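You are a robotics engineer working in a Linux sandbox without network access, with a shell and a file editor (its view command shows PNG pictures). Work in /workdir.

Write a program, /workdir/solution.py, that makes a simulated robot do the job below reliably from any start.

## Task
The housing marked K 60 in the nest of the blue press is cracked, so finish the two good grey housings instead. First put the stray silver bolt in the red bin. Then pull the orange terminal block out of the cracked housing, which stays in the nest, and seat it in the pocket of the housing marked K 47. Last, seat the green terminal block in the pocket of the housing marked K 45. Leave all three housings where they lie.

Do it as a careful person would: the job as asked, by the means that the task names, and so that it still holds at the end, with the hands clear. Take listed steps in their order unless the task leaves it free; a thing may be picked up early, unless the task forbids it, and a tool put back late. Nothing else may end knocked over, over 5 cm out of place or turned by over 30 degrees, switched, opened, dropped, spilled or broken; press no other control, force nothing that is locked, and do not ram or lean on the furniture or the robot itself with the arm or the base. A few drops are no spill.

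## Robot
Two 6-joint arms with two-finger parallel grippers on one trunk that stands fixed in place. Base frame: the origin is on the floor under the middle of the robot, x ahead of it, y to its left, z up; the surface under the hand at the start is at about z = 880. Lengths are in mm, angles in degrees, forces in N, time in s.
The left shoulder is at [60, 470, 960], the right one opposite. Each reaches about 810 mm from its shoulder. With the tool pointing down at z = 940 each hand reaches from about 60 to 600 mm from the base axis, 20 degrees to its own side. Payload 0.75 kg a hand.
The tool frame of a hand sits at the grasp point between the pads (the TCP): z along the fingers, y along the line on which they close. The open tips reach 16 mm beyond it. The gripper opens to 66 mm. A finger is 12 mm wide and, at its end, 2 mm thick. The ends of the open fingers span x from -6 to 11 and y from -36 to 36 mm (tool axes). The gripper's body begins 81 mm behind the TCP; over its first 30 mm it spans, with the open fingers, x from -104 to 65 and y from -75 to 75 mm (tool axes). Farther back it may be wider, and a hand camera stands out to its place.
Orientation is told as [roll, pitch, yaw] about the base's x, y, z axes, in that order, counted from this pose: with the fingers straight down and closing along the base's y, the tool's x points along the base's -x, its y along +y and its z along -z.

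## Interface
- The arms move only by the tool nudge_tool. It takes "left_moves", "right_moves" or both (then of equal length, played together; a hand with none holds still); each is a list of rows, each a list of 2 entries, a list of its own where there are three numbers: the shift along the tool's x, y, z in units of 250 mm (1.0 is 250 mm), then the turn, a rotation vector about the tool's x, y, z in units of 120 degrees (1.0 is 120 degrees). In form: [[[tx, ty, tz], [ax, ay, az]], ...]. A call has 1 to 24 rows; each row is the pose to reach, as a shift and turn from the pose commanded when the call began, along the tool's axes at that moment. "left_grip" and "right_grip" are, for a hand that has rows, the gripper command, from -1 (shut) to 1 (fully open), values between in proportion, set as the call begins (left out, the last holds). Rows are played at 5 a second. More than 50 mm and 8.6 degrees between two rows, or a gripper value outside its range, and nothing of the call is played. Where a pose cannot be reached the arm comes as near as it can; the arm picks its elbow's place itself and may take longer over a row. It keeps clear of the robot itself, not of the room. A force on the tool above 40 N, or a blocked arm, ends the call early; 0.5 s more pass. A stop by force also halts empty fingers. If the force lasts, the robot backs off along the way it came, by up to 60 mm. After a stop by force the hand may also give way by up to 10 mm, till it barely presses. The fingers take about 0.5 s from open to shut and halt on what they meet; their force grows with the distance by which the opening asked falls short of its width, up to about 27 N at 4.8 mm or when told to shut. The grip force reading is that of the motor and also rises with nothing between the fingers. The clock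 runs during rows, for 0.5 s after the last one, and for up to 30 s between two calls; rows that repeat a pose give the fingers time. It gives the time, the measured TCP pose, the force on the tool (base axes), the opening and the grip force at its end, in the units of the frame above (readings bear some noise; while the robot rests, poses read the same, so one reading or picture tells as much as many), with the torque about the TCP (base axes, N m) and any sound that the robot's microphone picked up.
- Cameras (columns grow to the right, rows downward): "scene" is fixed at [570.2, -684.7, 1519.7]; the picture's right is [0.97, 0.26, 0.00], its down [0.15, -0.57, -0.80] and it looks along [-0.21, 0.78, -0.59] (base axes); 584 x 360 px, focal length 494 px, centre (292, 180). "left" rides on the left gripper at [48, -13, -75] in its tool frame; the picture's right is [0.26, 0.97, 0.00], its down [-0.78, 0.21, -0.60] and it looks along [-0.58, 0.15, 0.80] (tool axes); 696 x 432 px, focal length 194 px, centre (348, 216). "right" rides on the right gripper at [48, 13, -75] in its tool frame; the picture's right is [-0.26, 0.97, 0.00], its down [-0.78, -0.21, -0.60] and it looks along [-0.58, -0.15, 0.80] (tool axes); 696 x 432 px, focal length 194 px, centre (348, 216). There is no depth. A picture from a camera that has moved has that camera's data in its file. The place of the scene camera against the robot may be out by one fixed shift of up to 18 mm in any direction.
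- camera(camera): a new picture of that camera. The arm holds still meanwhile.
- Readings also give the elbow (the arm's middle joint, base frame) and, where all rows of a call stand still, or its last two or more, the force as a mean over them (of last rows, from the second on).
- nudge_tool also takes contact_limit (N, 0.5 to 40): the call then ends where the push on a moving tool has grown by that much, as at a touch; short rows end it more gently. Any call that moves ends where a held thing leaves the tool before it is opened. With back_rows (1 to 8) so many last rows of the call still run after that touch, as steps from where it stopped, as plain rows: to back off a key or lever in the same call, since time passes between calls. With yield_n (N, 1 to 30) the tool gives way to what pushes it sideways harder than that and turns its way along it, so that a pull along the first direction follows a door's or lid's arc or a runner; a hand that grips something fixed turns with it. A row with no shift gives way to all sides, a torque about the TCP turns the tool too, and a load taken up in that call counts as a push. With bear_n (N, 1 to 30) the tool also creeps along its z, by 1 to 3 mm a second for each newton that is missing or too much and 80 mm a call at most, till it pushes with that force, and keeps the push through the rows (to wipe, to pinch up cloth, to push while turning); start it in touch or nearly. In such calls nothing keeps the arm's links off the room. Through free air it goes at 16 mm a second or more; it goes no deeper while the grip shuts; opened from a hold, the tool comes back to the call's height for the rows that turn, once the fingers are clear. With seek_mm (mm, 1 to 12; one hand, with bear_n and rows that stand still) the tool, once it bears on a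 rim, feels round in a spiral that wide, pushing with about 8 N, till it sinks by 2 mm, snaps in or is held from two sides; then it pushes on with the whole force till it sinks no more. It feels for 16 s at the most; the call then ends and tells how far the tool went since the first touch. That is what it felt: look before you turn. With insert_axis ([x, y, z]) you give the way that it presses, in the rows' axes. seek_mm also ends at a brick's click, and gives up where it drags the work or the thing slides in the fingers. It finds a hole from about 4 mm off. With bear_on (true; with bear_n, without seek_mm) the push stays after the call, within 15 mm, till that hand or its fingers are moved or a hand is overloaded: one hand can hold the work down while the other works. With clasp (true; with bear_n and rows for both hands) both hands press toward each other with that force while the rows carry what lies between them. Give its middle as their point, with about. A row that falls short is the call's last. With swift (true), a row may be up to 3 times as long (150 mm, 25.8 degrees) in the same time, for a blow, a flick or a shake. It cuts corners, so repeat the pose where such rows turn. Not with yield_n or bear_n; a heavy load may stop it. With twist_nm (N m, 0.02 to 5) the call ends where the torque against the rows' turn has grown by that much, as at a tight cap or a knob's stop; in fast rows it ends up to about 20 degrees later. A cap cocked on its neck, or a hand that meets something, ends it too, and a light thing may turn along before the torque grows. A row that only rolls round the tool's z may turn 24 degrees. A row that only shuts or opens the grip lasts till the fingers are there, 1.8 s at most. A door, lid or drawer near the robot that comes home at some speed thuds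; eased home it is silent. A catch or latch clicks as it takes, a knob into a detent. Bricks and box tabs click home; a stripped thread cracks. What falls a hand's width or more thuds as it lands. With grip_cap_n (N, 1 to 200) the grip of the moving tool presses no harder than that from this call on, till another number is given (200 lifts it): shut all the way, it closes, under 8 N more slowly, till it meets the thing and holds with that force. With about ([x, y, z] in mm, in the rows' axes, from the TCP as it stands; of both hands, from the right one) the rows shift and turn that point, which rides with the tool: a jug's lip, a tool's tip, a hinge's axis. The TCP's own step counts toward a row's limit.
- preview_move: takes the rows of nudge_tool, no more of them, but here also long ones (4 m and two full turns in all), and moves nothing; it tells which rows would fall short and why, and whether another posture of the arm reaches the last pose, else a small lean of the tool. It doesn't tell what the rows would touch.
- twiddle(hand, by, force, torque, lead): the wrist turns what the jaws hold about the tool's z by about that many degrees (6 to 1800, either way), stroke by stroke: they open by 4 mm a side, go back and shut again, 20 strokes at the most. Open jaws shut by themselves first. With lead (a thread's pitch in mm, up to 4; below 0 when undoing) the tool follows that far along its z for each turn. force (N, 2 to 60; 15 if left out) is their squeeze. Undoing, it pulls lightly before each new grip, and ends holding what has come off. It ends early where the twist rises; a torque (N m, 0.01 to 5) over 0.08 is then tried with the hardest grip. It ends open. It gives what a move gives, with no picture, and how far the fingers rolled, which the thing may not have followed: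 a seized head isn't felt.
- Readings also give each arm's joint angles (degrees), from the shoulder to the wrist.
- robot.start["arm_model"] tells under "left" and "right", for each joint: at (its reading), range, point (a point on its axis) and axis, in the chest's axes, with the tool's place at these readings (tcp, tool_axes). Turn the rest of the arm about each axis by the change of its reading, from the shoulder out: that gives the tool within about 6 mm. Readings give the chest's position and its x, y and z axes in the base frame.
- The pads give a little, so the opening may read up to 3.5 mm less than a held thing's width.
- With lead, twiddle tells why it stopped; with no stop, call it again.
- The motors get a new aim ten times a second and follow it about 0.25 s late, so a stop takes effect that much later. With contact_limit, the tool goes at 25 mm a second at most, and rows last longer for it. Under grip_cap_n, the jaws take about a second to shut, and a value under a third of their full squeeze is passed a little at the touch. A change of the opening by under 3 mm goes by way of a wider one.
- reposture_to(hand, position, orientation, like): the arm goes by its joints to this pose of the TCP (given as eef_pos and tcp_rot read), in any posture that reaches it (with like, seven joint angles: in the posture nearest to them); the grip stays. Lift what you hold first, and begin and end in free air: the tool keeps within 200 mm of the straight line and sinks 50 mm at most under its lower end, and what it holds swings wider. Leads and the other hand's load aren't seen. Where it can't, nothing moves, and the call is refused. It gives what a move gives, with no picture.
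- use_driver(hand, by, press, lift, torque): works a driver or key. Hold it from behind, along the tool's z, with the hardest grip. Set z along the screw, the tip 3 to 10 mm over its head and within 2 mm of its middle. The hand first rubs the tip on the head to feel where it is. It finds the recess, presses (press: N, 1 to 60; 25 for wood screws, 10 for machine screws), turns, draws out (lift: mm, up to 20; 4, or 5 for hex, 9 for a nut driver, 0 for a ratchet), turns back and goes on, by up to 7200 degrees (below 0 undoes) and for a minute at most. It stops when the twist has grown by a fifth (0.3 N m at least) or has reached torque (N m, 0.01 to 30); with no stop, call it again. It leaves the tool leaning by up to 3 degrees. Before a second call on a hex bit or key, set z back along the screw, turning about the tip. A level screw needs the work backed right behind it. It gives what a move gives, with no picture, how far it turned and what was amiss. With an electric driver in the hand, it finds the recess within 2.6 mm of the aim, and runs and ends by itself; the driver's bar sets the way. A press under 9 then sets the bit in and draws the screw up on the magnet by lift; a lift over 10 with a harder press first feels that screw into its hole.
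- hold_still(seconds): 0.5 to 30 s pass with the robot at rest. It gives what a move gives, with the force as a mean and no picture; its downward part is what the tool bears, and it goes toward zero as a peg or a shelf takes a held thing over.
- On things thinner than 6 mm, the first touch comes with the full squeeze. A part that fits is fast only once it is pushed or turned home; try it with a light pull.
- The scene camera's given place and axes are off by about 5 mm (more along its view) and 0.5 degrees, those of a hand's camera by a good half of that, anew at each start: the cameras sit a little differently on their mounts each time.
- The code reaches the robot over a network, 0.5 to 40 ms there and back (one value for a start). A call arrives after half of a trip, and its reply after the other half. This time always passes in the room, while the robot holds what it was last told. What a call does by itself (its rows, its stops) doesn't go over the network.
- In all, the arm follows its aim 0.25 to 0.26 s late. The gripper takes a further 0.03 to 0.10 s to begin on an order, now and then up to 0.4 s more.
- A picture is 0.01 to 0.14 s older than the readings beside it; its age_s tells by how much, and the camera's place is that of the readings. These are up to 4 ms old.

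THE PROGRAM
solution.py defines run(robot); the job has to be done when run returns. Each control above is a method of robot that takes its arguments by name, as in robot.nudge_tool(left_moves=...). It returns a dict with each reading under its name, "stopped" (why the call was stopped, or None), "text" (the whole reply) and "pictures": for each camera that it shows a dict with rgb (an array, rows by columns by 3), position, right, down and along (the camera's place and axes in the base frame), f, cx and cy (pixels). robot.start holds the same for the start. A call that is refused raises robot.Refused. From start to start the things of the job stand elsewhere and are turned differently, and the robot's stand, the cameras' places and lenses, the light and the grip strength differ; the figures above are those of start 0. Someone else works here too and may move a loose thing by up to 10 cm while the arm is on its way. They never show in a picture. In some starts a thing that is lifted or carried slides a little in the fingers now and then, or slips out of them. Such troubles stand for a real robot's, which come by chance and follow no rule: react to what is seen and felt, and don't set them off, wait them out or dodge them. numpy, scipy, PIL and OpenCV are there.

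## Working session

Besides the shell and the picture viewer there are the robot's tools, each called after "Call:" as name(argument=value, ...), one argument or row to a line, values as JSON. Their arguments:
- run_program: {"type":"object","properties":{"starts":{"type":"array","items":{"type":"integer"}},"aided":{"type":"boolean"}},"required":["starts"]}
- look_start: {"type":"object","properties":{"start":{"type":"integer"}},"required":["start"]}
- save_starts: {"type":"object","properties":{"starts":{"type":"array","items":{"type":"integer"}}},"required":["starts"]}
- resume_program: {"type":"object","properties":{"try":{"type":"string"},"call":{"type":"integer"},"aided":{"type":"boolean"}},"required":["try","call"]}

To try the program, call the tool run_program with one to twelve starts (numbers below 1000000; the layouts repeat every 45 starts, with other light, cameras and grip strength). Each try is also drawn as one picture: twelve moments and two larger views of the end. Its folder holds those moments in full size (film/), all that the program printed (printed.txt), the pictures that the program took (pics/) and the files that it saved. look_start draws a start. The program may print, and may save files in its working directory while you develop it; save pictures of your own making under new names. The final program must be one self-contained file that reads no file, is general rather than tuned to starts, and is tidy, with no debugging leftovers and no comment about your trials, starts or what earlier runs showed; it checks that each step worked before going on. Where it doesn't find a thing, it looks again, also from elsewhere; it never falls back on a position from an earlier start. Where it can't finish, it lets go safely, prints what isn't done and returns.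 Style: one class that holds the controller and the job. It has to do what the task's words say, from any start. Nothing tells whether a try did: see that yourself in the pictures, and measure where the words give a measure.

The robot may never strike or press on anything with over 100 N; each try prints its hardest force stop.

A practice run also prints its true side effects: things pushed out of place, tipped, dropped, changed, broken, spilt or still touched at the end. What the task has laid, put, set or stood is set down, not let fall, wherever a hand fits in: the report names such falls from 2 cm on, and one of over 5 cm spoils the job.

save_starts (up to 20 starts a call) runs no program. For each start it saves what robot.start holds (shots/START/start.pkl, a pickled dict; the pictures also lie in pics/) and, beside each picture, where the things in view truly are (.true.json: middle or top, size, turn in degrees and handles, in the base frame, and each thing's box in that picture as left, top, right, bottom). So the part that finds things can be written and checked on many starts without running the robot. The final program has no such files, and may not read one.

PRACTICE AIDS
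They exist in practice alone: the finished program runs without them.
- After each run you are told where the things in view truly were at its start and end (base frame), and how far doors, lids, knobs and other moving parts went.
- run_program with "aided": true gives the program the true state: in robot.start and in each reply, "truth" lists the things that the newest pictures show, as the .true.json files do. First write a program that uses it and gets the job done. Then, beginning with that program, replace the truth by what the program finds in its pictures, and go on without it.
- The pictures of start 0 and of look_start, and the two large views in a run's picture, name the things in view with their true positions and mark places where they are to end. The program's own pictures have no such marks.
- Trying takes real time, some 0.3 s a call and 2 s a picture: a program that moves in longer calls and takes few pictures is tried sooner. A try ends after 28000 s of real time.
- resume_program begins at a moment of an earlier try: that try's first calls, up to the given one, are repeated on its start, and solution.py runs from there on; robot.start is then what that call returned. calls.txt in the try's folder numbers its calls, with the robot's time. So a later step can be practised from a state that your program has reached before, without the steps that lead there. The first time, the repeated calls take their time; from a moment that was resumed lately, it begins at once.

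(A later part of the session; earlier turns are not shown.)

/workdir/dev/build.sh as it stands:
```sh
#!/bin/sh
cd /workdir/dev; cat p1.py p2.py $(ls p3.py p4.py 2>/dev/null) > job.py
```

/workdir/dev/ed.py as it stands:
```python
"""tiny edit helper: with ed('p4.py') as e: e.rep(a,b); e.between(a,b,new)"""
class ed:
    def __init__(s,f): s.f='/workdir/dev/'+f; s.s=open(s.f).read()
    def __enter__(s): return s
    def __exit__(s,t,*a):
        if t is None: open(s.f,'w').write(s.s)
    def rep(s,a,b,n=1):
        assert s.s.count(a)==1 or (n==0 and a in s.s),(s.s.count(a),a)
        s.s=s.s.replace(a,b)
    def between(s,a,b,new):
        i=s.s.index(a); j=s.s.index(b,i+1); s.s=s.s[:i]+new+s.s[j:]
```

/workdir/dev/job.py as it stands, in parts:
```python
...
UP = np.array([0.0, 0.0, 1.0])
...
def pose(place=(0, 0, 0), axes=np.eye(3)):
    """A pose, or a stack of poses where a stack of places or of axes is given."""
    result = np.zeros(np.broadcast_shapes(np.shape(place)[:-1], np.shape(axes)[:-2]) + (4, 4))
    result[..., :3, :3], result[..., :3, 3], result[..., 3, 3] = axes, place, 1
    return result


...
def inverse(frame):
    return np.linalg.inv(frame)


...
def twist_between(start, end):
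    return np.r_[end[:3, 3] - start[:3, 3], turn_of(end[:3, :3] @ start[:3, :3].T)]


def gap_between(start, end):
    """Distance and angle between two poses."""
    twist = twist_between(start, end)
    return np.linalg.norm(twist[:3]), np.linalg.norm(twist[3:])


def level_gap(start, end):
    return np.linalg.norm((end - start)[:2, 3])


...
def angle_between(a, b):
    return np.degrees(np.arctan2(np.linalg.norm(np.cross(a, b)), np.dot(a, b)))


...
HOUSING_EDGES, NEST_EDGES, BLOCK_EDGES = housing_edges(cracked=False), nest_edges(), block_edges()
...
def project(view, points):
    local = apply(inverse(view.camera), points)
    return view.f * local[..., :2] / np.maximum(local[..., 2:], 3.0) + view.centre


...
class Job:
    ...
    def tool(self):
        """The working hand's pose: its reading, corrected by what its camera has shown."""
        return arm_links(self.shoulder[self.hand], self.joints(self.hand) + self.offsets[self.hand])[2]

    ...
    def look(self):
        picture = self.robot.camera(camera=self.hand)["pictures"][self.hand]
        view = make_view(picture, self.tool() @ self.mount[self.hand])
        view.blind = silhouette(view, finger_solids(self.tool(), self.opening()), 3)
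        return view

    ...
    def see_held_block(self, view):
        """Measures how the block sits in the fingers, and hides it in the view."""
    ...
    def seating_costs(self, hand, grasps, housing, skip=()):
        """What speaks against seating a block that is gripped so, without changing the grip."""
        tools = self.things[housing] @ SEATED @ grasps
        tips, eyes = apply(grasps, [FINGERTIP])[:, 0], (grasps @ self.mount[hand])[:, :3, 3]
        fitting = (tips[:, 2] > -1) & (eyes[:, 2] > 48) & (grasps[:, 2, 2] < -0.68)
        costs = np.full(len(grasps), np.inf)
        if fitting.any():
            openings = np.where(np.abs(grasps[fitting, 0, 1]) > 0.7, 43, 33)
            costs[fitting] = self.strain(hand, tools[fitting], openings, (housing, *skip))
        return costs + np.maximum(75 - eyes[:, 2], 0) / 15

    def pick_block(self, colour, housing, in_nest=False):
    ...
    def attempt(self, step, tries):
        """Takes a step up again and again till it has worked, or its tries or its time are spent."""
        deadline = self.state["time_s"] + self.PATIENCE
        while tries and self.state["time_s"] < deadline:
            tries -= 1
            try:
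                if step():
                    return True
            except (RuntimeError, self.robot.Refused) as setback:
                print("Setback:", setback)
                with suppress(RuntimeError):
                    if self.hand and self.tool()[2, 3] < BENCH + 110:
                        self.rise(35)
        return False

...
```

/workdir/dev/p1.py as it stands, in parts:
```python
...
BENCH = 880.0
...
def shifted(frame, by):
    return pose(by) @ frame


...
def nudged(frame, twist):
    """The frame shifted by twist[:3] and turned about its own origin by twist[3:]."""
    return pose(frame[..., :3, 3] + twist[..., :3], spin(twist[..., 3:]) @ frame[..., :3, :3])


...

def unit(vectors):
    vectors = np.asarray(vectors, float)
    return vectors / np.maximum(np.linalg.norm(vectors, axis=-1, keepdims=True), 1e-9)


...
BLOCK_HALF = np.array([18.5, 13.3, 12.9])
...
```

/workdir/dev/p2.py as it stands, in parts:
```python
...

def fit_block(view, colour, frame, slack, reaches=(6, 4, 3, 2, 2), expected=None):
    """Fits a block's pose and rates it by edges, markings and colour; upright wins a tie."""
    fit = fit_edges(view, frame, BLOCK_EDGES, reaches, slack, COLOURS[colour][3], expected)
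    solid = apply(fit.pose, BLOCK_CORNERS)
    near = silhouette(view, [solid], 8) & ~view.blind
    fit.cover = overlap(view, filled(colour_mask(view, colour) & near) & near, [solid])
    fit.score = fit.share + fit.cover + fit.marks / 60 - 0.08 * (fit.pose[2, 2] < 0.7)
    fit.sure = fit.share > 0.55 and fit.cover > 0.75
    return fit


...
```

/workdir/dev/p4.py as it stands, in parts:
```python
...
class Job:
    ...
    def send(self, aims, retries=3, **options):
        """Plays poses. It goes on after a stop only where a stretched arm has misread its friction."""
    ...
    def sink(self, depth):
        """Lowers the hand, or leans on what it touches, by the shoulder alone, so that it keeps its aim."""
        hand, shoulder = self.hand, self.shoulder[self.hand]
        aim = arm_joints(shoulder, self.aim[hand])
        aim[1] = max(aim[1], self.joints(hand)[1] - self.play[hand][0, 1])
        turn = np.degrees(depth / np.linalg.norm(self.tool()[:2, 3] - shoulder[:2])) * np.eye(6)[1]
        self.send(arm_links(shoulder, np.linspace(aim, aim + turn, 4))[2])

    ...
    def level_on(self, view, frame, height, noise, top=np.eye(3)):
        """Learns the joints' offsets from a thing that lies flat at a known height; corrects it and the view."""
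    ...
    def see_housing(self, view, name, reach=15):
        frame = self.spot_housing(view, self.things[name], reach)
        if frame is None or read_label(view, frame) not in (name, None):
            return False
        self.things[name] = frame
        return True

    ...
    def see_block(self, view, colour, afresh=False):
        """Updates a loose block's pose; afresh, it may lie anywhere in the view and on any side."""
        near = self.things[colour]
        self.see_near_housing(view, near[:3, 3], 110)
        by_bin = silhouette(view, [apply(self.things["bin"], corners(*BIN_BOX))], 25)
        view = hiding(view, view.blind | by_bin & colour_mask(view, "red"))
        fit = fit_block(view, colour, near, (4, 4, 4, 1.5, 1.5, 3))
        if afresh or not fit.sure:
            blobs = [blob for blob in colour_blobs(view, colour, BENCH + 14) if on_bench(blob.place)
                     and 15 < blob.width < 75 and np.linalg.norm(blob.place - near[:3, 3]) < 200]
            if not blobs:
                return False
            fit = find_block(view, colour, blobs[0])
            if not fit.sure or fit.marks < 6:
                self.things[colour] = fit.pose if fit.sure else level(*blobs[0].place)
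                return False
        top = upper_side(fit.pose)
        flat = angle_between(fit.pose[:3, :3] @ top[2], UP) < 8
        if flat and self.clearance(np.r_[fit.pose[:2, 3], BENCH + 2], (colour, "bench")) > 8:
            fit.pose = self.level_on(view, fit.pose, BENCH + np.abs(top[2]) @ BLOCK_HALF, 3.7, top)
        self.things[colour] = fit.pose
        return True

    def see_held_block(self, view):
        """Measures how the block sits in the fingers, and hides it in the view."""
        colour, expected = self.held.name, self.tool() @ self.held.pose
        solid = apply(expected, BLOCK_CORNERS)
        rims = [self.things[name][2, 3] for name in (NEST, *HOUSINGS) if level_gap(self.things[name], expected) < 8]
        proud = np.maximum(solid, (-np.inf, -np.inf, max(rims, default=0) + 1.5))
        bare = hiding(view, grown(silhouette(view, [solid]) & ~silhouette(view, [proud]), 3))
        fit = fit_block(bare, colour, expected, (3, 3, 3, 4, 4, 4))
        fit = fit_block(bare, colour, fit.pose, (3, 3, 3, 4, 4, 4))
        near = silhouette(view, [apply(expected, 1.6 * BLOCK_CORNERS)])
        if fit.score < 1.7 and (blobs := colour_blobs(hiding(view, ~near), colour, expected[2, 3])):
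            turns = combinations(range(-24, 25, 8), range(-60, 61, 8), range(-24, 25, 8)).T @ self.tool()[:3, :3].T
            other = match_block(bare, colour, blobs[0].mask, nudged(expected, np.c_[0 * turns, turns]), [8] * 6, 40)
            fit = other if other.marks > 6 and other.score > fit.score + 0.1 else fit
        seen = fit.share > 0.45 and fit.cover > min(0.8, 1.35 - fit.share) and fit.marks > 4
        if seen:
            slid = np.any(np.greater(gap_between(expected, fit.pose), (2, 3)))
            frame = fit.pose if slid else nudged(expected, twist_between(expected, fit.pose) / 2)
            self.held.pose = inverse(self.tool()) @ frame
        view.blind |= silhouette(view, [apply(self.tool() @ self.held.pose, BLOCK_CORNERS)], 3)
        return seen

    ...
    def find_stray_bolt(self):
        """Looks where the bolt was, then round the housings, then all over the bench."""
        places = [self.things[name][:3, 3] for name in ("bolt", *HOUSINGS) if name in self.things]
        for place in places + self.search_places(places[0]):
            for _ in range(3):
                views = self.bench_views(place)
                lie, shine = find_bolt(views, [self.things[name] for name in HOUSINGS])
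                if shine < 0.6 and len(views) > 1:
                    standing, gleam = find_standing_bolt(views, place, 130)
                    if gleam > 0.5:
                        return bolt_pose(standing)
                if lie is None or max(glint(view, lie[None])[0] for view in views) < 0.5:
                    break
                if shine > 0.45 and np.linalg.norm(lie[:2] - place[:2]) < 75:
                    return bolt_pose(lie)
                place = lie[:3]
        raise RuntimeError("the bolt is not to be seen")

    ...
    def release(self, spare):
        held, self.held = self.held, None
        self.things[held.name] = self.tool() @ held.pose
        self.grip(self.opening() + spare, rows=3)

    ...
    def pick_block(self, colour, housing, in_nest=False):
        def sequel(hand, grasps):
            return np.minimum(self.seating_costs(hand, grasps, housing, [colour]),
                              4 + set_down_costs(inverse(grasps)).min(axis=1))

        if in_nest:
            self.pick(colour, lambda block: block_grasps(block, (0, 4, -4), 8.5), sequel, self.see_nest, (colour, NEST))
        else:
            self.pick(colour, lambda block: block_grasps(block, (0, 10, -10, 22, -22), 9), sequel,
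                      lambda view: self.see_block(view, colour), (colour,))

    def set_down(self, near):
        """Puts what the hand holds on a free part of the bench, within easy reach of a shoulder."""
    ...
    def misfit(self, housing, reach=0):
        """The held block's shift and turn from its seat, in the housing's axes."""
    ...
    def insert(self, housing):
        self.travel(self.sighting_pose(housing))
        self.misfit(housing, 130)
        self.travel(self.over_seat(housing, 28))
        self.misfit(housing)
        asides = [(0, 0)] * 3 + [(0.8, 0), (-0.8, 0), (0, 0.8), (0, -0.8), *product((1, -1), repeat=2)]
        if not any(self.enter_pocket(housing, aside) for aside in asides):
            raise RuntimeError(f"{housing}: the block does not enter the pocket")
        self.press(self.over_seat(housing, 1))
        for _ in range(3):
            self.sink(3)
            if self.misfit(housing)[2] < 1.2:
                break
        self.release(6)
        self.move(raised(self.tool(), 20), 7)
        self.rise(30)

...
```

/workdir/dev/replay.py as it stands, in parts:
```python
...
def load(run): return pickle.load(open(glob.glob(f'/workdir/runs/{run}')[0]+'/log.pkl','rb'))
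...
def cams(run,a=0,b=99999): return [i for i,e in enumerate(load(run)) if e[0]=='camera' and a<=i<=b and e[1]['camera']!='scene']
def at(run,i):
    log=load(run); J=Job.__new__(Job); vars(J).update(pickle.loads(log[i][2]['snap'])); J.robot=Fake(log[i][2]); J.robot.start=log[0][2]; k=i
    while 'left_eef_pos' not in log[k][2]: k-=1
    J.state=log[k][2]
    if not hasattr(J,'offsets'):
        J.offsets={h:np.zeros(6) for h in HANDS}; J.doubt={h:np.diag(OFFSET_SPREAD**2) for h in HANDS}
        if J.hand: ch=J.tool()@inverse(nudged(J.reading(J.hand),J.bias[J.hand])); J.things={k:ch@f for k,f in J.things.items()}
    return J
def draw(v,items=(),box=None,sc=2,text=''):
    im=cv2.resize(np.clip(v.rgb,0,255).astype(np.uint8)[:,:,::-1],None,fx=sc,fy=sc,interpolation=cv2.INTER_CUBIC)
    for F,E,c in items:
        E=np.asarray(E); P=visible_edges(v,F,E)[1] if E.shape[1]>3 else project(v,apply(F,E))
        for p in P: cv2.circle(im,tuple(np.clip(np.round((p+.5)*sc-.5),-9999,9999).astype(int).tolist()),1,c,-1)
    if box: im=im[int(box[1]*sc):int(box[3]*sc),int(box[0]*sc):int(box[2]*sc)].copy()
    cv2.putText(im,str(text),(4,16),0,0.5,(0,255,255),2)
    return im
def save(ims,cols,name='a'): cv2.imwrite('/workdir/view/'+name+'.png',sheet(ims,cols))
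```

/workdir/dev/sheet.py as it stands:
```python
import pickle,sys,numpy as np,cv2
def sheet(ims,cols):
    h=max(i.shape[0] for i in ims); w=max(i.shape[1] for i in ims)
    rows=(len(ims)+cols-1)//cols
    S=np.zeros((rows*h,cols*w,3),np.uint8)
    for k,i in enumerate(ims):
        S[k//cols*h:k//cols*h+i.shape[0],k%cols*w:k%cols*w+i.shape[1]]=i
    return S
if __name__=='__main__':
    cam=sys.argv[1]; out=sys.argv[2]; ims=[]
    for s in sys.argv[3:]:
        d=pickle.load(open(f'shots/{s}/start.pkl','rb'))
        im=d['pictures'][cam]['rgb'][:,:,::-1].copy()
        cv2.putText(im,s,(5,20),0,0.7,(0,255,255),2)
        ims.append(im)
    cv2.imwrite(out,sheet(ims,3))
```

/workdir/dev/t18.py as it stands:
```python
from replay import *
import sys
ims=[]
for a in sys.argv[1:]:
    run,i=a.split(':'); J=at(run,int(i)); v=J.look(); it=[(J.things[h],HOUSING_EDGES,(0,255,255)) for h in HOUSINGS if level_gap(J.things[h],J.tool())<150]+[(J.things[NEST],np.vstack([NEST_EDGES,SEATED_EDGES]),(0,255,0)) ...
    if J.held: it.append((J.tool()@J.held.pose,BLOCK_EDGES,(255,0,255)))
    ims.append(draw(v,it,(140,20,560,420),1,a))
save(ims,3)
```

```bash
cd /workdir/dev; cp job.py job_v2.py; ./sm 024_start13 | tail -22; ./sm 024_start24 | tail -22;  ./sm 024_start14 | tail -12
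```

```text
 99 TRUE terminal block [ 419 -310 901 -90 0]
102 > pick green (green) t=159
102 > slide_bin [ -0. -65. 0.] t=159
102 > pick bin () t=159
120 TRUE bolt [ 352 -164 892 -117 60]
120 TRUE red reject bin [ 355 -161 920 -88 0]
136 > insert K 45 t=206
143 XX misfit K 45: the pocket has moved, or the block has turned in the fingers
144 > insert K 45 t=220
152 XX misfit K 45: the pocket has moved, or the block has turned in the fingers
153 > insert K 45 t=228
181 XX misfit K 45: the pocket has moved, or the block has turned in the fingers
182 > set_down [ 60. 470.2 960.2] t=249
191 TRUE terminal block [442 140 893 -16 0]
193 > pick green (green) t=270
207 > insert K 45 t=283
224 TRUE terminal block [311 101 901 -39 0]
227 > slide_bin [ 1.2 64.1 0. ] t=302
227 > pick bin () t=302
246 TRUE bolt [ 353 -102 892 -117 60]
246 TRUE red reject bin [ 356 -100 920 -89 0]
247 cpu 31 
 59 TRUE bolt [289 -73 892 -89 60]
 59 > pull_orange t=93
 63 > pick orange (orange,K 60) t=102
 78 !! nudge_tool ['stopped in row 7 (right hand): the held thing left the tool; the comma
 79 XX move orange: slipped out of the fingers
 80 > pull_orange t=120
 83 > pull_orange t=125
 85 > pick orange (orange,K 60) t=127
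102 > set_down [ 60. -470. 960.] t=143
112 TRUE terminal block [ 517 -409 893 -164 0]
112 > pick orange (orange) t=163
126 > insert K 47 t=177
145 TRUE terminal block [ 418 -260 901 -90 0]
145 > slide_bin [ 39.2 -22.1 0. ] t=194
145 > pick bin () t=194
165 TRUE bolt [327 -98 892 -90 60]
168 > pick green (green) t=222
186 > insert K 45 t=246
211 !! nudge_tool ['stopped in row 1 (left hand): the force on the tool passed its limit a
212 XX release stopped in row 1 (left hand): the force on the tool passed its limit at 40 
217 TRUE terminal block [307 202 901 -77 0]
218 cpu 20 
170 > pick bin () t=235
186 TRUE bolt [320 -72 892 -84 60]
186 TRUE red reject bin [316 -60 920 1 0]
200 > set_down [ 59.9 470. 959.9] t=267
209 TRUE terminal block [377 139 893 90 0]
209 > pick green (green) t=284
223 > insert K 45 t=298
244 TRUE terminal block [443 276 901 -8 0]
244 TRUE switch housing [467 285 892 -8 0]
244 > slide_bin [104.8 43.1 0. ] t=318
244 > pick bin () t=318
263 cpu 28 
```

```bash
cd /workdir/dev; ./tr 024_start13 122 182 "see_block\|ranked" | grep -v "see_held_block True" | cut -c1-120;  ./tr 024_start24 202 213 "see_held"; python - <<'E'
from replay import *
log=load('024_start24')
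for i in range(196,214):
    o=log[i][2]
    if 'left_opening' in o: print(i,o['left_contact_force'],o['left_eef_pos'],o['left_opening'])
E
python t18.py 024_start13:135 024_start13:141 024_start13:143 024_start13:152 024_start13:179 024_start13:181
```

```text
123 travel <462 26 987.2 y-14 t154> err [-0.6 -0.8 -1.2] q [-54 51 36 17 75 137]
124 find_block -> {pose=<485 23 891.0 y77 t3> share=0.73 count=77 marks=11.55 cover=0.90 score=1.83 sure=True}
126 move <470 28 961.5 y-14 t157> 15 err [-0.5 -1.8 -4. ] q [-51 52 40 11 70 138]
128 move <478 26 939.0 y-14 t157> 15 err [ 0.2 1.4 -2. ] q [-51 53 42 11 67 138]
130 move <478 26 923.6 y-14 t156> 15 err [-0.1 -1.2 0.2] q [-51 54 43 13 65 137]
132 move <477 25 913.6 y-14 t156> 5 err [ 0.5 -1.1 -0.1] q [-52 54 45 15 63 135]
136 > insert K 45 t=206
138 travel <342 138 976.2 y-131 t156> err [ 0.3 1.1 -4.5] q [-39 25 82 -28 72 -82]
139 misfit K 45 130 -> [-1.6 35. 51.9 -6.5 -1.2 0.5]
140 travel <320 111 947.8 y-131 t163> err [-0.6 0.9 -0.8] q [-47 27 81 -21 69 -91]
141 misfit K 45 -> [ 0.3 -0.2 28.1 -1.9 -2.2 -1.8]
142 move <319 112 935.2 y-128 t165> 6 err [1.5 0.7 0.5] q [-47 29 80 -18 69 -94]
143 XX misfit K 45: the pocket has moved, or the block has turned in the fingers
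144 > seat green K 45 t=220
144 > insert K 45 t=220
145 travel <346 142 973.9 y-130 t152> err [0.6 1. 0.7] q [-37 26 81 -31 74 -80]
146 misfit K 45 130 -> [ 1.6 39.2 55.2 -4.9 -1.2 0.9]
147 travel <320 113 948.0 y-130 t158> err [-0.4 0.9 -1.5] q [-44 28 82 -27 69 -86]
148 misfit K 45 -> [-0.3 -1.5 29. -8. -1.5 -1. ]
149 move <319 112 934.9 y-128 t166> 6 err [ 0.4 -0.5 -0.9] q [-48 30 80 -18 69 -94]
150 misfit K 45 -> [ 1.2 -0.4 15.2 -0.4 -0.8 -0.3]
151 move <319 113 935.0 y-128 t166> 6 err [-0.1 -0.7 0.6] q [-48 30 79 -17 70 -95]
152 XX misfit K 45: the pocket has moved, or the block has turned in the fingers
153 > seat green K 45 t=228
153 > insert K 45 t=228
154 travel <345 142 974.7 y-129 t154> err [-0. 0.8 -2.1] q [-37 27 79 -29 75 -82]
155 misfit K 45 130 -> [ 2.7 40.3 54. 4.5 -3.4 1.2]
156 travel <320 114 945.8 y-128 t150> err [-1.1 0.7 -1.5] q [-41 31 81 -34 73 -82]
157 misfit K 45 -> [-1.3 -0.3 26.7 -0. 1.4 -0.7]
158 move <319 114 933.5 y-128 t150> 6 err [-1.2 0.9 -1.9] q [-41 31 83 -35 70 -80]
159 misfit K 45 -> [-1.9 0.3 14. 1. 0.8 -0.1]
160 move <319 114 933.5 y-128 t149> 6 err [0. 0.5 1.3] q [-40 30 83 -36 70 -80]
161 misfit K 45 -> [-0.4 -0.6 17.8 -3.8 1.7 -0.1]
162 move <319 114 933.7 y-129 t153> 6 err [0.9 0.4 1.5] q [-42 29 84 -32 68 -82]
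163 misfit K 45 -> [ 0.2 -0.1 17.4 -4. 0.4 -0.5]
164 move <319 114 934.4 y-129 t157> 6 err [1.1 0.2 0.6] q [-44 29 83 -28 67 -85]
165 misfit K 45 -> [ 0.4 0.1 16.6 -3.6 1.4 0.2]
167 misfit K 45 -> [ 2.4 -0.3 13.1 2.4 -2.9 -0.3]
167 depth_in K 45 -> -2.39
168 move <319 114 935.2 y-128 t158> 6 err [-0.5 -0.1 0.5] q [-44 29 83 -27 68 -87]
169 misfit K 45 -> [ 0.1 -1.8 17.9 -6.6 -1.2 -0.2]
170 move <318 114 934.9 y-128 t165> 6 err [ 0.3 -0.5 0.4] q [-47 30 80 -20 70 -93]
171 misfit K 45 -> [ 0.4 -0.4 16.2 0.4 0.6 0.1]
173 misfit K 45 -> [ 1.6 -1.6 13.3 -1.5 -1.5 -0. ]
173 depth_in K 45 -> -2.14
174 move <318 114 935.1 y-127 t165> 6 err [-0.2 -0.6 0.6] q [-47 30 79 -19 70 -94]
175 misfit K 45 -> [-0. -0.2 16.2 1.3 0.5 0.1]
177 misfit K 45 -> [ 1.5 -1.7 12.7 0.9 -0.1 0.2]
177 depth_in K 45 -> -0.98
178 move <319 113 935.3 y-128 t162> 6 err [-1.3 -1. -1.2] q [-46 30 81 -22 69 -92]
179 misfit K 45 -> [ 0.4 -2. 15.2 -3.4 -0.1 0. ]
180 move <319 113 935.4 y-128 t166> 6 err [-0.6 -0.9 0.4] q [-48 30 79 -18 70 -95]
181 XX misfit K 45: the pocket has moved, or the block has turned in the fingers
182 > seat green K 45 t=249
182 > set_down [ 60. 470.2 960.2] t=249
203 misfit K 45 -> [-0.7 -0.5 5. -0.2 0.2 -0.2]
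203 depth_in K 45 -> 6.94
205 sink 3 -> None
206 misfit K 45 -> [1. 0.1 1.2 0.8 0.1 0.4]
207 sink 3 -> None
208 misfit K 45 -> [ 1.1 0.2 1.2 1.1 -0.1 0.4]
209 sink 3 -> None
210 misfit K 45 -> [ 1.1 0.2 1.2 1. -0.2 0.5]
210 > release 6 t=268
211 !! nudge_tool ['stopped in row 1 (left hand): the force on the tool passed its limit at 40 N (the readings are from after the stop); the commanded pose is now the mea
212 XX release stopped in row 1 (left hand): the force on the tool passed its limit at 40 N (the readings are from after the stop); the commanded pose is now the measured
213 > seat green K 45 t=272
196 [-8.4, 12.7, -2.1] [310.8, 191.1, 935.5] 25.4
198 [0.8, -0.2, 1.7] [310.3, 190.3, 935.4] 25.4
200 [2.2, -3.9, 5.1] [309.5, 191.6, 928.1] 25.4
202 [2.8, -3.7, 5.2] [309.4, 191.4, 924.1] 25.4
204 [3.5, -4.9, 7.5] [310.1, 191.2, 920.1] 25.4
205 [-6.2, 7.2, 16.9] [310.0, 191.3, 919.7] 25.4
207 [-0.9, -1.2, 22.5] [310.1, 191.3, 919.7] 25.4
209 [-6.3, 6.5, 21.9] [309.9, 191.4, 919.4] 25.4
211 [-3.5, 5.1, -0.2] [309.7, 192.3, 916.0] 37.1
212 [-2.6, 4.9, -1.2] [309.7, 192.2, 916.3] 37.5
213 [-1.7, 3.7, -9.8] [310.0, 189.3, 949.6] 37.5Traceback (most recent call last):
  File "/workdir/dev/t18.py", line 5, in <module>
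    run,i=a.split(':'); J=at(run,int(i)); v=J.look(); it=[(J.things[h],HOUSING_EDGES,(0,255,255)) for h in HOUSINGS if level_gap(J.things[h],J.tool())<150]+[(J.things[NEST],np.vstack([NEST_EDGES,SEATED_EDGES]),(0,255,0))]
                          ~~^^^^^^^^^^^^
  File "/workdir/dev/replay.py", line 15, in at
    log=load(run); J=Job.__new__(Job); vars(J).update(pickle.loads(log[i][2]['snap'])); J.robot=Fake(log[i][2]); J.robot.start=log[0][2]; k=i
                                                                   ~~~~~~~~~^^^^^^^^
KeyError: 'snap'
```

```bash
cd /workdir/dev; ./tr 024_start13 134 181 | grep "see_held" | cut -c1-120; cat > t37.py <<'E'
from replay import *
import sys
ims=[]
for a in sys.argv[1:]:
    run,i=a.split(':'); J=at(run,int(i)); v=J.look(); b=J.tool()@J.held.pose; J.see_held_block(J.look()); f=J.tool()@J.held.pose
    c=project(v,f[:3,3])//1; box=(c[0]-52,c[1]-55,c[0]+52,c[1]+50)
    ims.append(draw(v,[(b,BLOCK_EDGES,(0,255,255)),(f,BLOCK_EDGES,(255,0,255))],box,4,a))
save(ims,3)
E
python t37.py 024_start13:136 024_start13:141 024_start13:143 024_start13:152 024_start13:179 024_start13:181
```

```text
136 see_held_block True [ -0. 1.1 22.1 -114.4 116.5 -28.1] [0.68 58 12]
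139 see_held_block True [ 2.4 0.2 20.4 -118. 119.6 -19.4] [0.61 52 15]
141 see_held_block True [ 3.3 -0.3 19.9 -120. 118.2 -15. ] [0.57 63 21]
143 see_held_block True [ -0. 0.3 20.4 -113. 112.6 -29.5] [0.55 61 12]
146 see_held_block True [ 1. 0.2 20.9 -115. 116.1 -23.4] [0.54 46 14]
148 see_held_block True [ 3.4 -0.4 19.9 -120.1 118.6 -13.9] [0.53 59 17]
150 see_held_block True [ 3.5 -0.5 19.9 -120.4 118.2 -12.9] [0.59 65 16]
152 see_held_block True [ 0.1 0.1 21. -113.7 112.8 -26.5] [0.57 63 12]
155 see_held_block True [ -0.1 -0.9 19.2 -109.3 109.3 -26.3] [0.64 54 13]
157 see_held_block True [ -0.1 -0.6 19.2 -110. 109.7 -27.6] [0.68 58 16]
159 see_held_block True [ -0.3 -0.6 19. -109.5 109.1 -28.7] [0.73 62 16]
161 see_held_block True [ 0.5 -0.2 19.3 -112.4 112.3 -27. ] [0.58 49 12]
163 see_held_block True [ 1.3 -0. 19.7 -115.1 114.7 -24. ] [0.62 53 13]
165 see_held_block True [ 1.9 0.4 20.4 -117.2 118. -21.9] [0.64 54 18]
167 see_held_block True [ 1.2 -0.2 20.5 -115.5 114.7 -22.1] [0.78 66 22]
169 see_held_block True [ 3.3 -0.5 19.6 -119.1 117.9 -14.6] [0.54 60 18]
171 see_held_block True [ 3. -0.3 19.9 -119.2 117.7 -15.7] [0.68 58 13]
173 see_held_block True [ 3.3 -0.6 19.8 -119.5 117.3 -13.6] [0.64 61 13]
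175 see_held_block True [ 2.9 -0.4 20. -118.9 117.3 -15.5] [0.57 63 15]
177 see_held_block True [ 2.5 -0.4 20.2 -118.3 116.5 -17.2] [0.59 66 15]
179 see_held_block True [ 3.4 -0.5 19.9 -120.2 118.1 -13.6] [0.54 60 16]
181 see_held_block True [ -0.1 0.3 20.9 -113.2 112.7 -28.2] [0.55 61 14]
```

View /workdir/view/a.png

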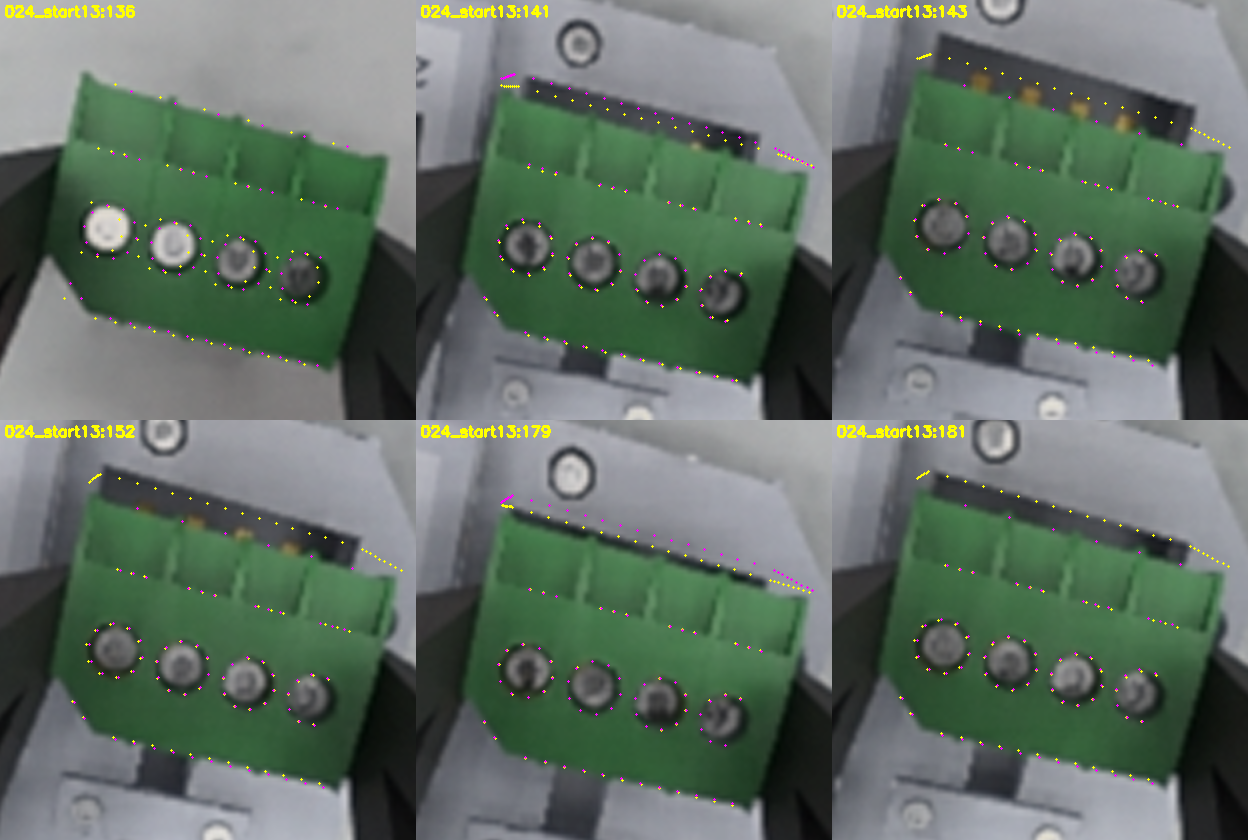

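```bash
cd /workdir/dev; cat > t38.py <<'E'
"""sequential held-block tracking vs truth"""
from replay import *
import sys,os
E=[];Jit=[];rows=[]
for run in sorted(os.listdir('../runs')):
    if run<'021' or not os.path.exists(f'../runs/{run}/trace.txt'): continue
    cur=None; ep=[]
    for l in list(open(f'../runs/{run}/trace.txt'))+['0 > pick']:
        w=l.split()
        if len(w)<3: continue
        if w[2]=='pick':
            cur=None
            if ep: ep=np.array(ep); E+=list(ep); (np.abs(ep[:,1]).max()>3.5) and print(run,int(ep[0,0]),ep[:,1].round().astype(int)[:24].tolist())
            ep=[]
        if w[1]=='see_held_block':
            i=int(w[0]); J=at(run,i)
            if cur is not None: J.held=cur
            before=J.held.pose; v=J.look(); s=J.see_held_block(v)
            if cur is not None: Jit.append(gap_between(before,J.held.pose))
            cur=J.held; h={'green':'K 45','orange':'K 47'}[cur.name]
            f=J.tool()@cur.pose
            T=[x for x in load(run)[i][2]['truth'] if x['name']=='terminal block' and np.linalg.norm(np.array(x['centre'])-f[:3,3])<40]
            if T and level_gap(f,J.things[h])<90:
                J.see_housing(v,h,15); f=inverse(J.things[h])@J.tool()@cur.pose
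                ep.append([i,angle_between(f[:3,2],UP)-T[0]['tilt'],s])
E=np.array(E); print(len(E),'tilt err pct',np.percentile(np.abs(E[:,1]),[50,90,99]),'seen',E[:,2].mean(),'jitter',np.percentile(Jit,[50,90,99],axis=0).T)
E
python t38.py > /tmp/o1 &
cat > /tmp/e.py <<'E'
from ed import ed
with ed('p4.py') as e:
    e.between('        fit = fit_block(bare, colour, expected, (3','        near = silhouette','''        moved = fit_block(bare, colour, expected, (3, 3, 3, 4, 4, 4)).pose
        steady, fit = (fit_block(bare, colour, start, (2, 2, 2, 0.5, 0.5, 3), expected) for start in (expected, moved))
        fit = fit if fit.score > steady.score + 0.05 else steady
''')
    e.between('        for _ in range(3):\n            self.sink(3)','        self.release(6)','''        unloaded = self.aim[self.hand]
        for _ in range(3):
            self.sink(3)
            if self.misfit(housing)[2] < 1.2:
                break
        self.send([unloaded])
''')
with ed('p2.py') as e:
    e.rep('def fit_block(view, colour, frame, slack, reaches=(6, 4, 3, 2, 2), expected=None):','def fit_block(view, colour, frame, slack, expected=None):')
    e.rep('BLOCK_EDGES, reaches, slack','BLOCK_EDGES, (6, 4, 3, 2, 2), slack')
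E
sleep 5; PYTHONPATH=. python /tmp/e.py; sh build.sh; time python t38.py > /tmp/o2; wait; cat /tmp/o1; echo; cat /tmp/o2
```

```text
021_start15 171 [4, -1, 0, -2, -2, -2, -1, -1, -2, -2, -3]
021_start26 97 [-1, 4, -2, -2, -3, -2, -2, -2, -2, -1, 1]
021_start6 241 [0, -1, -2, -2, -1, -3, -3, -3, -3, -1, -1, -1, -2, -1, -3, -4, -5, -2, 0, -2, -1, 2, 1]
022_start0 219 [0, 0, -5, -4, -4, -5, -4, -2, 0, 2, 0, 0, 0, 1]
023_start16 213 [8, 8, 9, 10, 12, 12, 11, 12, 2, 1, 2]
023_start19 127 [0, 0, 0, -1, -3, -3, -4, -4]
024_start13 139 [5, -4, 4, 2, 6, -8, 2, 4, -6, -6, -3, 1, 3, 0, 5, -7, -5, -8, -6, -3, 3]
554 tilt err pct [0.74 2.55 8.42] seen 1.0 jitter [[0.22 0.83 3.27]
 [0.39 1.2  7.6 ]]

021_start15 171 [4, -1, -1, -2, -2, -2, -2, -2, -2, -2, -2]
021_start6 241 [-1, 0, -1, -1, -1, -1, 0, 0, -1, 1, 2, 2, 2, 2, 1, 1, 1, 5, 5, 4, 4, 6, 6]
022_start5 63 [-7, 5, 7, 6, 5, 6, 4, 4, 4, 3]
022_start6 168 [1, 2, 1, 2, 1, 1, 2, 2, 5, 7]
023_start16 213 [8, 8, 8, 9, 11, 10, 10, 11, 11, 12, 13]
554 tilt err pct [ 0.68  1.98 10.35] seen 1.0 jitter [[0.14 0.43 2.76]
 [0.15 0.38 0.89]]
real	1m32.571s
user	1m29.023s
sys	0m0.403s
```

```bash
cd /workdir/dev; ./tr 023_start16 204 236 | cut -c1-100; ./tr 022_start5 58 72 | cut -c1-100; python t37.py 023_start16:208 023_start16:213 023_start16:226 022_start5:59 022_start5:63 022_start5:65; python - <<'E'
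from replay import *
for run,a,b in (('023_start16',204,236),('022_start5',56,80)):
    for i in cams(run,a,b):
        J=at(run,i); T=[x for x in load(run)[i][2]['truth'] if x['name']=='terminal block' and np.linalg.norm(np.array(x['centre'])-J.tool()[:3,3])<50]
        print(i,T and T[0]['tilt'],end='; ')
    print()
E
```

```text
204 move <620 138 909.1 y-71 t139> 5 err [-0.5 0.6 -0.6] q [ -22 59 43 -41 52 -116]
205 see_block True <624 126 891.6 y88 t5> [0.74 79 29]
208 see_held_block True [ 0.9 0. 22.9 -0.5 143.3 -0.5] [0.69 74 26]
208 > insert K 45 t=314
212 travel <304 111 974.4 y30 t143> err [-1.2 -0.1 -1.2] q [-71 32 75 31 82 71]
213 see_held_block True [ 0.8 0.1 22.8 -0.3 142.9 -0.7] [0.63 72 21]
213 misfit K 45 130 -> [55.1 29.1 50.7 0.7 -1.7 0.1]
214 travel <334 161 947.3 y30 t143> err [ 0.5 -1.3 0.6] q [-65 28 86 34 73 72]
215 see_held_block True [ 0.7 0.1 22.8 -0.3 142.6 -0.9] [0.63 73 21]
215 misfit K 45 -> [-0.7 2.5 29.2 0.1 -0.8 -0. ]
216 move <333 161 934.5 y30 t143> 6 err [-0.2 -0.9 -0.6] q [-65 29 87 35 72 70]
217 see_held_block True [ 0.6 0.1 22.8 -0.5 142.1 -0.7] [0.69 79 22]
217 misfit K 45 -> [ 0.4 0.5 15.2 -0.4 -0.9 -0.1]
219 see_held_block True [ 0.6 0. 22.3 -0.8 140.9 -0.6] [0.62 65 20]
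219 misfit K 45 -> [ 0.2 0.4 10.8 -0. -1.2 -0.3]
219 depth_in K 45 -> 0.85
220 move <333 161 933.9 y30 t141> 6 err [-1.4 -0.4 1.7] q [-66 29 88 37 72 68]
221 see_held_block True [ 0.6 0.1 22.6 -0.5 141.5 -0.7] [0.69 79 22]
221 misfit K 45 -> [ 1.7 0.1 17.1 0.3 0.5 -0.1]
222 move <333 161 934.6 y30 t142> 6 err [-0.5 -0.5 0.4] q [-66 29 88 36 72 68]
223 see_held_block True [ 0.6 0. 22.7 -0.6 141.7 -0.4] [0.70 80 19]
223 misfit K 45 -> [ 0.3 -0.2 16.7 -0.2 -0.2 -0. ]
225 see_held_block True [ 0.6 -0. 22.6 -0.9 141.2 -0.1] [0.70 71 22]
225 misfit K 45 -> [-0. -0.8 10.7 -0.6 -0.1 -0.2]
225 depth_in K 45 -> 1.11
226 move <333 161 934.2 y31 t141> 6 err [0.2 0. 0. ] q [-66 29 88 37 72 67]
227 see_held_block True [ 0.6 0. 22.6 -0.7 141.6 -0.4] [0.64 74 19]
227 misfit K 45 -> [-0.3 0.1 15.9 0.3 0.5 0.1]
229 see_held_block True [ 0.7 -0.1 21.9 -0.8 140.3 -0.6] [0.72 75 21]
229 misfit K 45 -> [-1.1 -1.2 8.2 -0.1 -1.5 0.2]
229 depth_in K 45 -> 3.34
231 see_held_block True [ 0.8 -0.2 22.1 -0.9 140.9 0.1] [0.69 70 23]
231 misfit K 45 -> [-0.2 -0.5 3.1 -0.8 0.5 -0.2]
231 depth_in K 45 -> 8.55
233 sink 3 -> None
234 see_held_block True [ 0.9 -0.2 21.4 -0.9 140. 0.2] [0.72 71 18]
234 misfit K 45 -> [ 0.1 -0.9 0.6 -0.4 -0.8 -0.1]
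234 > release 6 t=347
236 move <333 163 933.4 y31 t141> 7 err [-0.7 0.2 0.5] q [-66 29 88 37 73 67]
 58 move <645 -136 966.7 y-1 t134> 4 err [-0.5 0.7 -5.2] q [ 37 57 38 -31 50 -128]
 59 see_held_block True [ -3.9 0.5 21.1 100.2 100.2 41.1] [0.73 70 18]
 60 > seat orange K 47 t=93
 60 > insert K 47 t=93
 62 travel <346 -314 973.6 y-2 t135> err [-1. -0.1 -1.4] q [ 47 -9 129 -52 38 -93]
 63 see_held_block True [-6.9 0. 23.3 95.9 96. 46.8] [0.75 83 18]
 63 misfit K 47 130 -> [ -0.1 -59.6 49. -7. 0.7 -0.4]
 64 travel <401 -315 948.7 y-1 t128> err [-1. 1. -1.] q [ 40 2 128 -78 29 -72]
 65 see_held_block True [-6.8 0. 23.2 95.7 95.9 46.8] [0.82 91 23]
 65 misfit K 47 -> [-0.6 -0.4 27.4 -0.9 0.5 0.3]
 66 move <400 -315 936.1 y-1 t127> 6 err [-0.9 -0.5 -1.7] q [ 40 4 130 -85 29 -64]
 67 see_held_block True [-6.7 0. 22.7 94.9 95.4 47.2] [0.68 76 17]
 67 misfit K 47 -> [ 0.8 -1.1 14.7 -1.2 -0.2 -0. ]
 68 move <400 -314 935.4 y-1 t127> 6 err [-0.7 0.4 -0.9] q [ 41 4 130 -88 29 -61]
 69 see_held_block True [-6.6 0.1 22.7 95. 95.3 46.4] [0.78 87 24]
 69 misfit K 47 -> [-0.3 -0.7 14.7 0.2 -0.6 0.2]
 71 see_held_block True [-6.7 0.1 23. 95.5 95.6 46.3] [0.78 69 25]
 71 misfit K 47 -> [-0.4 -0.4 11.8 0.8 0.4 0.6]
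 71 depth_in K 47 -> -0.08
 72 move <401 -314 935.8 y-2 t127> 6 err [-0.4 -0.1 -0.4] q [ 40 4 130 -86 29 -63]
205 0; 208 0; 213 5; 215 4; 217 4; 219 3; 221 2; 223 2; 225 2; 227 2; 229 2; 231 1; 234 0; 
56 0; 59 0; 63 8; 65 1; 67 1; 69 1; 71 2; 73 1; 75 1; 77 1; 79 1; Traceback (most recent call last):
  File "/workdir/dev/t37.py", line 5, in <module>
    run,i=a.split(':'); J=at(run,int(i)); v=J.look(); b=J.tool()@J.held.pose; J.see_held_block(J.look()); f=J.tool()@J.held.pose
                          ~~^^^^^^^^^^^^
  File "/workdir/dev/replay.py", line 15, in at
    log=load(run); J=Job.__new__(Job); vars(J).update(pickle.loads(log[i][2]['snap'])); J.robot=Fake(log[i][2]); J.robot.start=log[0][2]; k=i
                                                                   ~~~~~~~~~^^^^^^^^
KeyError: 'snap'
```

View /workdir/view/a.png

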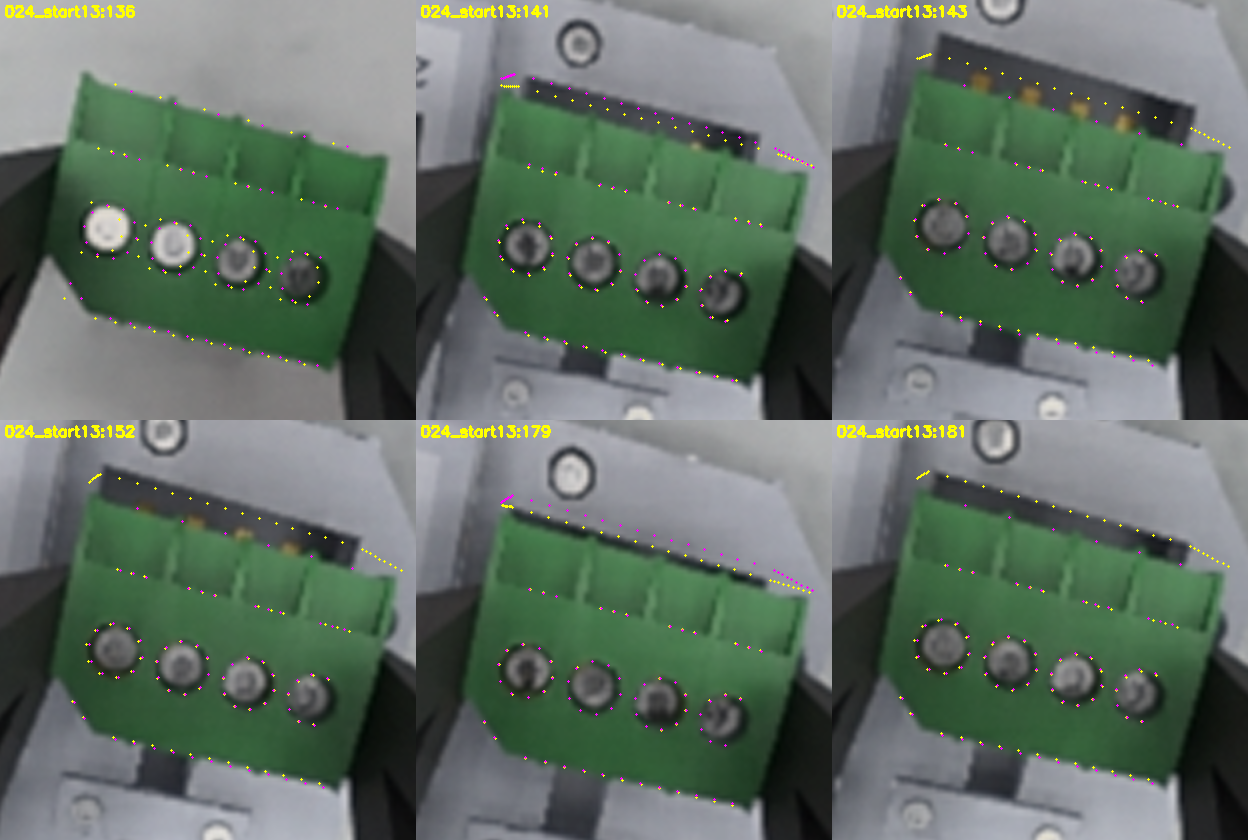

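```bash
cd /workdir/dev; cat > t39.py <<'E'
from replay import *
import sys
ims=[]; f0=job.fit_block
for a in sys.argv[1:]:
    run,i=a.split(':'); J=at(run,int(i)); v=J.look(); b=J.tool()@J.held.pose; L=[]
    def fb(*x,**k): f=f0(*x,**k); L.append(f); return f
    job.fit_block=fb
    J.see_held_block(J.look()); f=J.tool()@J.held.pose
    print(a,'prior tilt',round(angle_between(b[:3,2],UP),1),len(L))
    for g in L[:4]: print('  ',twist_between(b,g.pose),'tilt %.1f sh %.2f cov %.2f m %.1f n %d sc %.2f'%(angle_between(g.pose[:3,2],UP),g.share,g.cover,g.marks,g.count,g.score))
    c=project(v,f[:3,3])//1; box=(c[0]-52,c[1]-55,c[0]+52,c[1]+50)
    ims.append(draw(v,[(b,BLOCK_EDGES,(0,255,255)),(f,BLOCK_EDGES,(255,0,255))],box,4,a))
save(ims,3)
E
python t39.py 023_start16:208 022_start5:63 024_start13:141
```

```text
023_start16:208 prior tilt 4.4 46
   [-0.31  0.42  4.28 -1.01  0.95 -0.91] tilt 5.4 sh 0.20 cov 0.78 m -9.7 n 17 sc 0.82
   [-0.32  0.12  2.16  0.18 -0.07 -0.35] tilt 4.2 sh 0.10 cov 0.79 m -11.7 n 11 sc 0.69
   [-0.57 -0.94  2.6   0.2   0.02  5.19] tilt 4.2 sh 0.21 cov 0.82 m -7.0 n 23 sc 0.92
   [ 0.09 -1.42  1.09 -0.09  1.26 21.12] tilt 4.2 sh 0.73 cov 0.96 m 27.5 n 78 sc 2.14
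022_start5:63 prior tilt 0.6 3
   [-0.53  0.58 -3.62  0.76  6.74  0.29] tilt 7.2 sh 0.81 cov 0.93 m 29.4 n 90 sc 2.23
   [ 1.09  0.35 -3.89 -0.24 -0.2   1.07] tilt 0.3 sh 0.55 cov 0.89 m 19.4 n 61 sc 1.76
   [ 1.15  0.32 -4.12 -0.3  -0.13  0.99] tilt 0.3 sh 0.61 cov 0.89 m 20.4 n 68 sc 1.84
024_start13:141 prior tilt 0.3 3
   [ 0.01 -0.84  0.71 -2.87 -0.47 -1.05] tilt 3.1 sh 0.55 cov 0.90 m 19.0 n 61 sc 1.77
   [ 0.36  0.39 -0.83  1.28 -0.92  0.45] tilt 1.7 sh 0.55 cov 0.96 m 16.4 n 61 sc 1.78
   [ 0.32  0.31 -0.79  1.09 -0.7   0.64] tilt 1.4 sh 0.51 cov 0.96 m 11.6 n 57 sc 1.66
```

View /workdir/view/a.png

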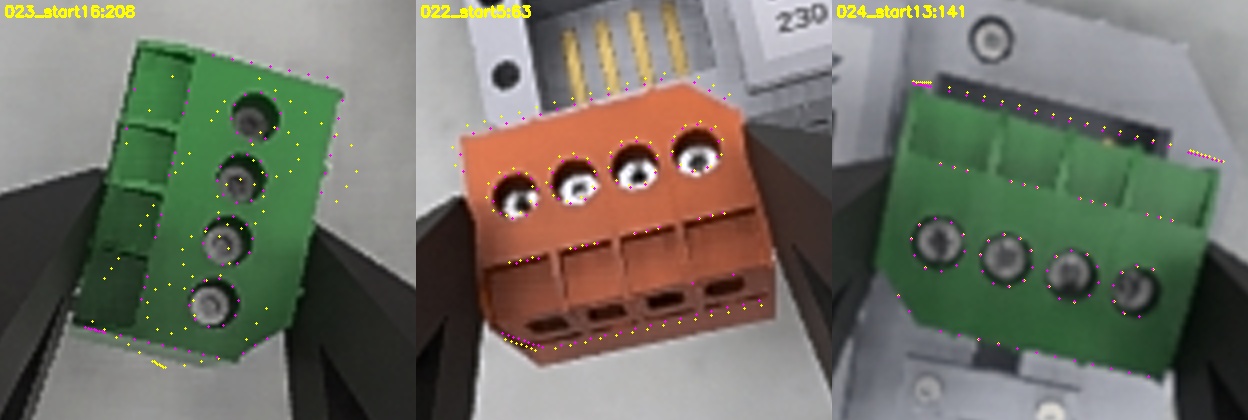

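```bash
cd /workdir/dev; cat > /tmp/e.py <<'E'
from ed import ed
with ed('p1.py') as e:
    e.rep('''def unit(vectors):''','''def squared(frame, direction):
    """The frame turned so that its nearest axis lies along a direction."""
    axis = max([*frame[:3, :3].T, *-frame[:3, :3].T], key=lambda axis: axis @ direction)
    turn = unit(np.cross(axis, direction)) * angle_between(axis, direction)
    return nudged(frame, np.r_[0, 0, 0, turn])


def unit(vectors):''')
with ed('p4.py') as e:
    e.between('        moved = fit_block(bare','        near = silhouette','''        steady = fit_block(bare, colour, expected, (2, 2, 2, 0.7, 0.7, 3))
        loose = fit_block(bare, colour, expected, (3, 3, 3, 4, 4, 4))
        loose = fit_block(bare, colour, loose.pose, (3, 3, 3, 4, 4, 4))
        fit = loose if loose.score > steady.score + 0.1 and loose.cover > steady.cover - 0.02 else steady
''')
    e.rep('''            fit.pose = self.level_on(view, fit.pose, BENCH + np.abs(top[2]) @ BLOCK_HALF, 3.7, top)
''','''            height = BENCH + np.abs(top[2]) @ BLOCK_HALF
            fit.pose = squared(self.level_on(view, fit.pose, height, 3.7, top), UP)
''')
    e.rep('''                      lambda view: self.see_block(view, colour), (colour,))
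''','''                      lambda view: self.see_block(view, colour), (colour,))
            self.held.pose = squared(shifted(self.held.pose, (0, -self.held.pose[1, 3], 0)), (0, 1, 0))
''')
E
PYTHONPATH=. python /tmp/e.py; sh build.sh; sed -i 's/            if cur is not None: J.held=cur/            if cur is None and level_gap(J.tool(),J.things[NEST])>60: J.held.pose=inverse(J.tool())@squared(J.tool()@J.held.pose,UP); J.held.pose=squared(shifted(J.held.pose,(0,-J.held.pose[1,3],0)),(0,1,0))\n&/' t38.py; python t38.py
```

```text
021_start15 171 [4, 0, 0, -2, -2, -2, -2, -2, -2, -2, -3]
021_start6 241 [-1, 0, -1, -1, -1, -1, -1, -2, -4, -2, -2, -1, -2, -1, -2, -3, -3, 0, 0, -1, -1, 1, 2]
022_start0 219 [0, -2, -1, -2, -4, -5, -4, -1, 0, 0, 0, 0, 0, 1]
022_start5 151 [5, -2, -1, -1, -2, -2, -3, 2, 3]
024_start13 139 [1, 1, 1, 1, 0, -5, -4, 5, 5, 5, 6, 6, 4, 0, -1, -2, -2, -3, -4, -4, -4]
554 tilt err pct [0.69 2.02 4.7 ] seen 1.0 jitter [[0.15 0.56 2.88]
 [0.22 0.53 4.18]]
```

```bash
cd /workdir/dev; cat > /tmp/e.py <<'E'
from ed import ed
with ed('p4.py') as e:
    e.rep('''        return costs + np.maximum(75 - eyes[:, 2], 0) / 15
''','''        side_shows = np.clip((np.abs(eyes) - BLOCK_HALF)[:, :2].max(axis=1) / 15, 0, 1)
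        return costs + np.maximum(75 - eyes[:, 2], 0) / 15 + 0.8 * (1 - side_shows)
''')
    e.rep('with suppress(RuntimeError):','with suppress(RuntimeError, self.robot.Refused):')
E
PYTHONPATH=. python /tmp/e.py; sh build.sh; python -c "import job"; python -m pyflakes job.py; python -m black --version; python -m ruff --version; python -m pycodestyle --version; for n in 100 110 120; do awk -v n=$n 'length>n' job.py | wc -l; done
```

```text
134
45
7
python3.13: No module named pyflakes
python3.13: No module named black
python3.13: No module named ruff
python3.13: No module named pycodestyle
```

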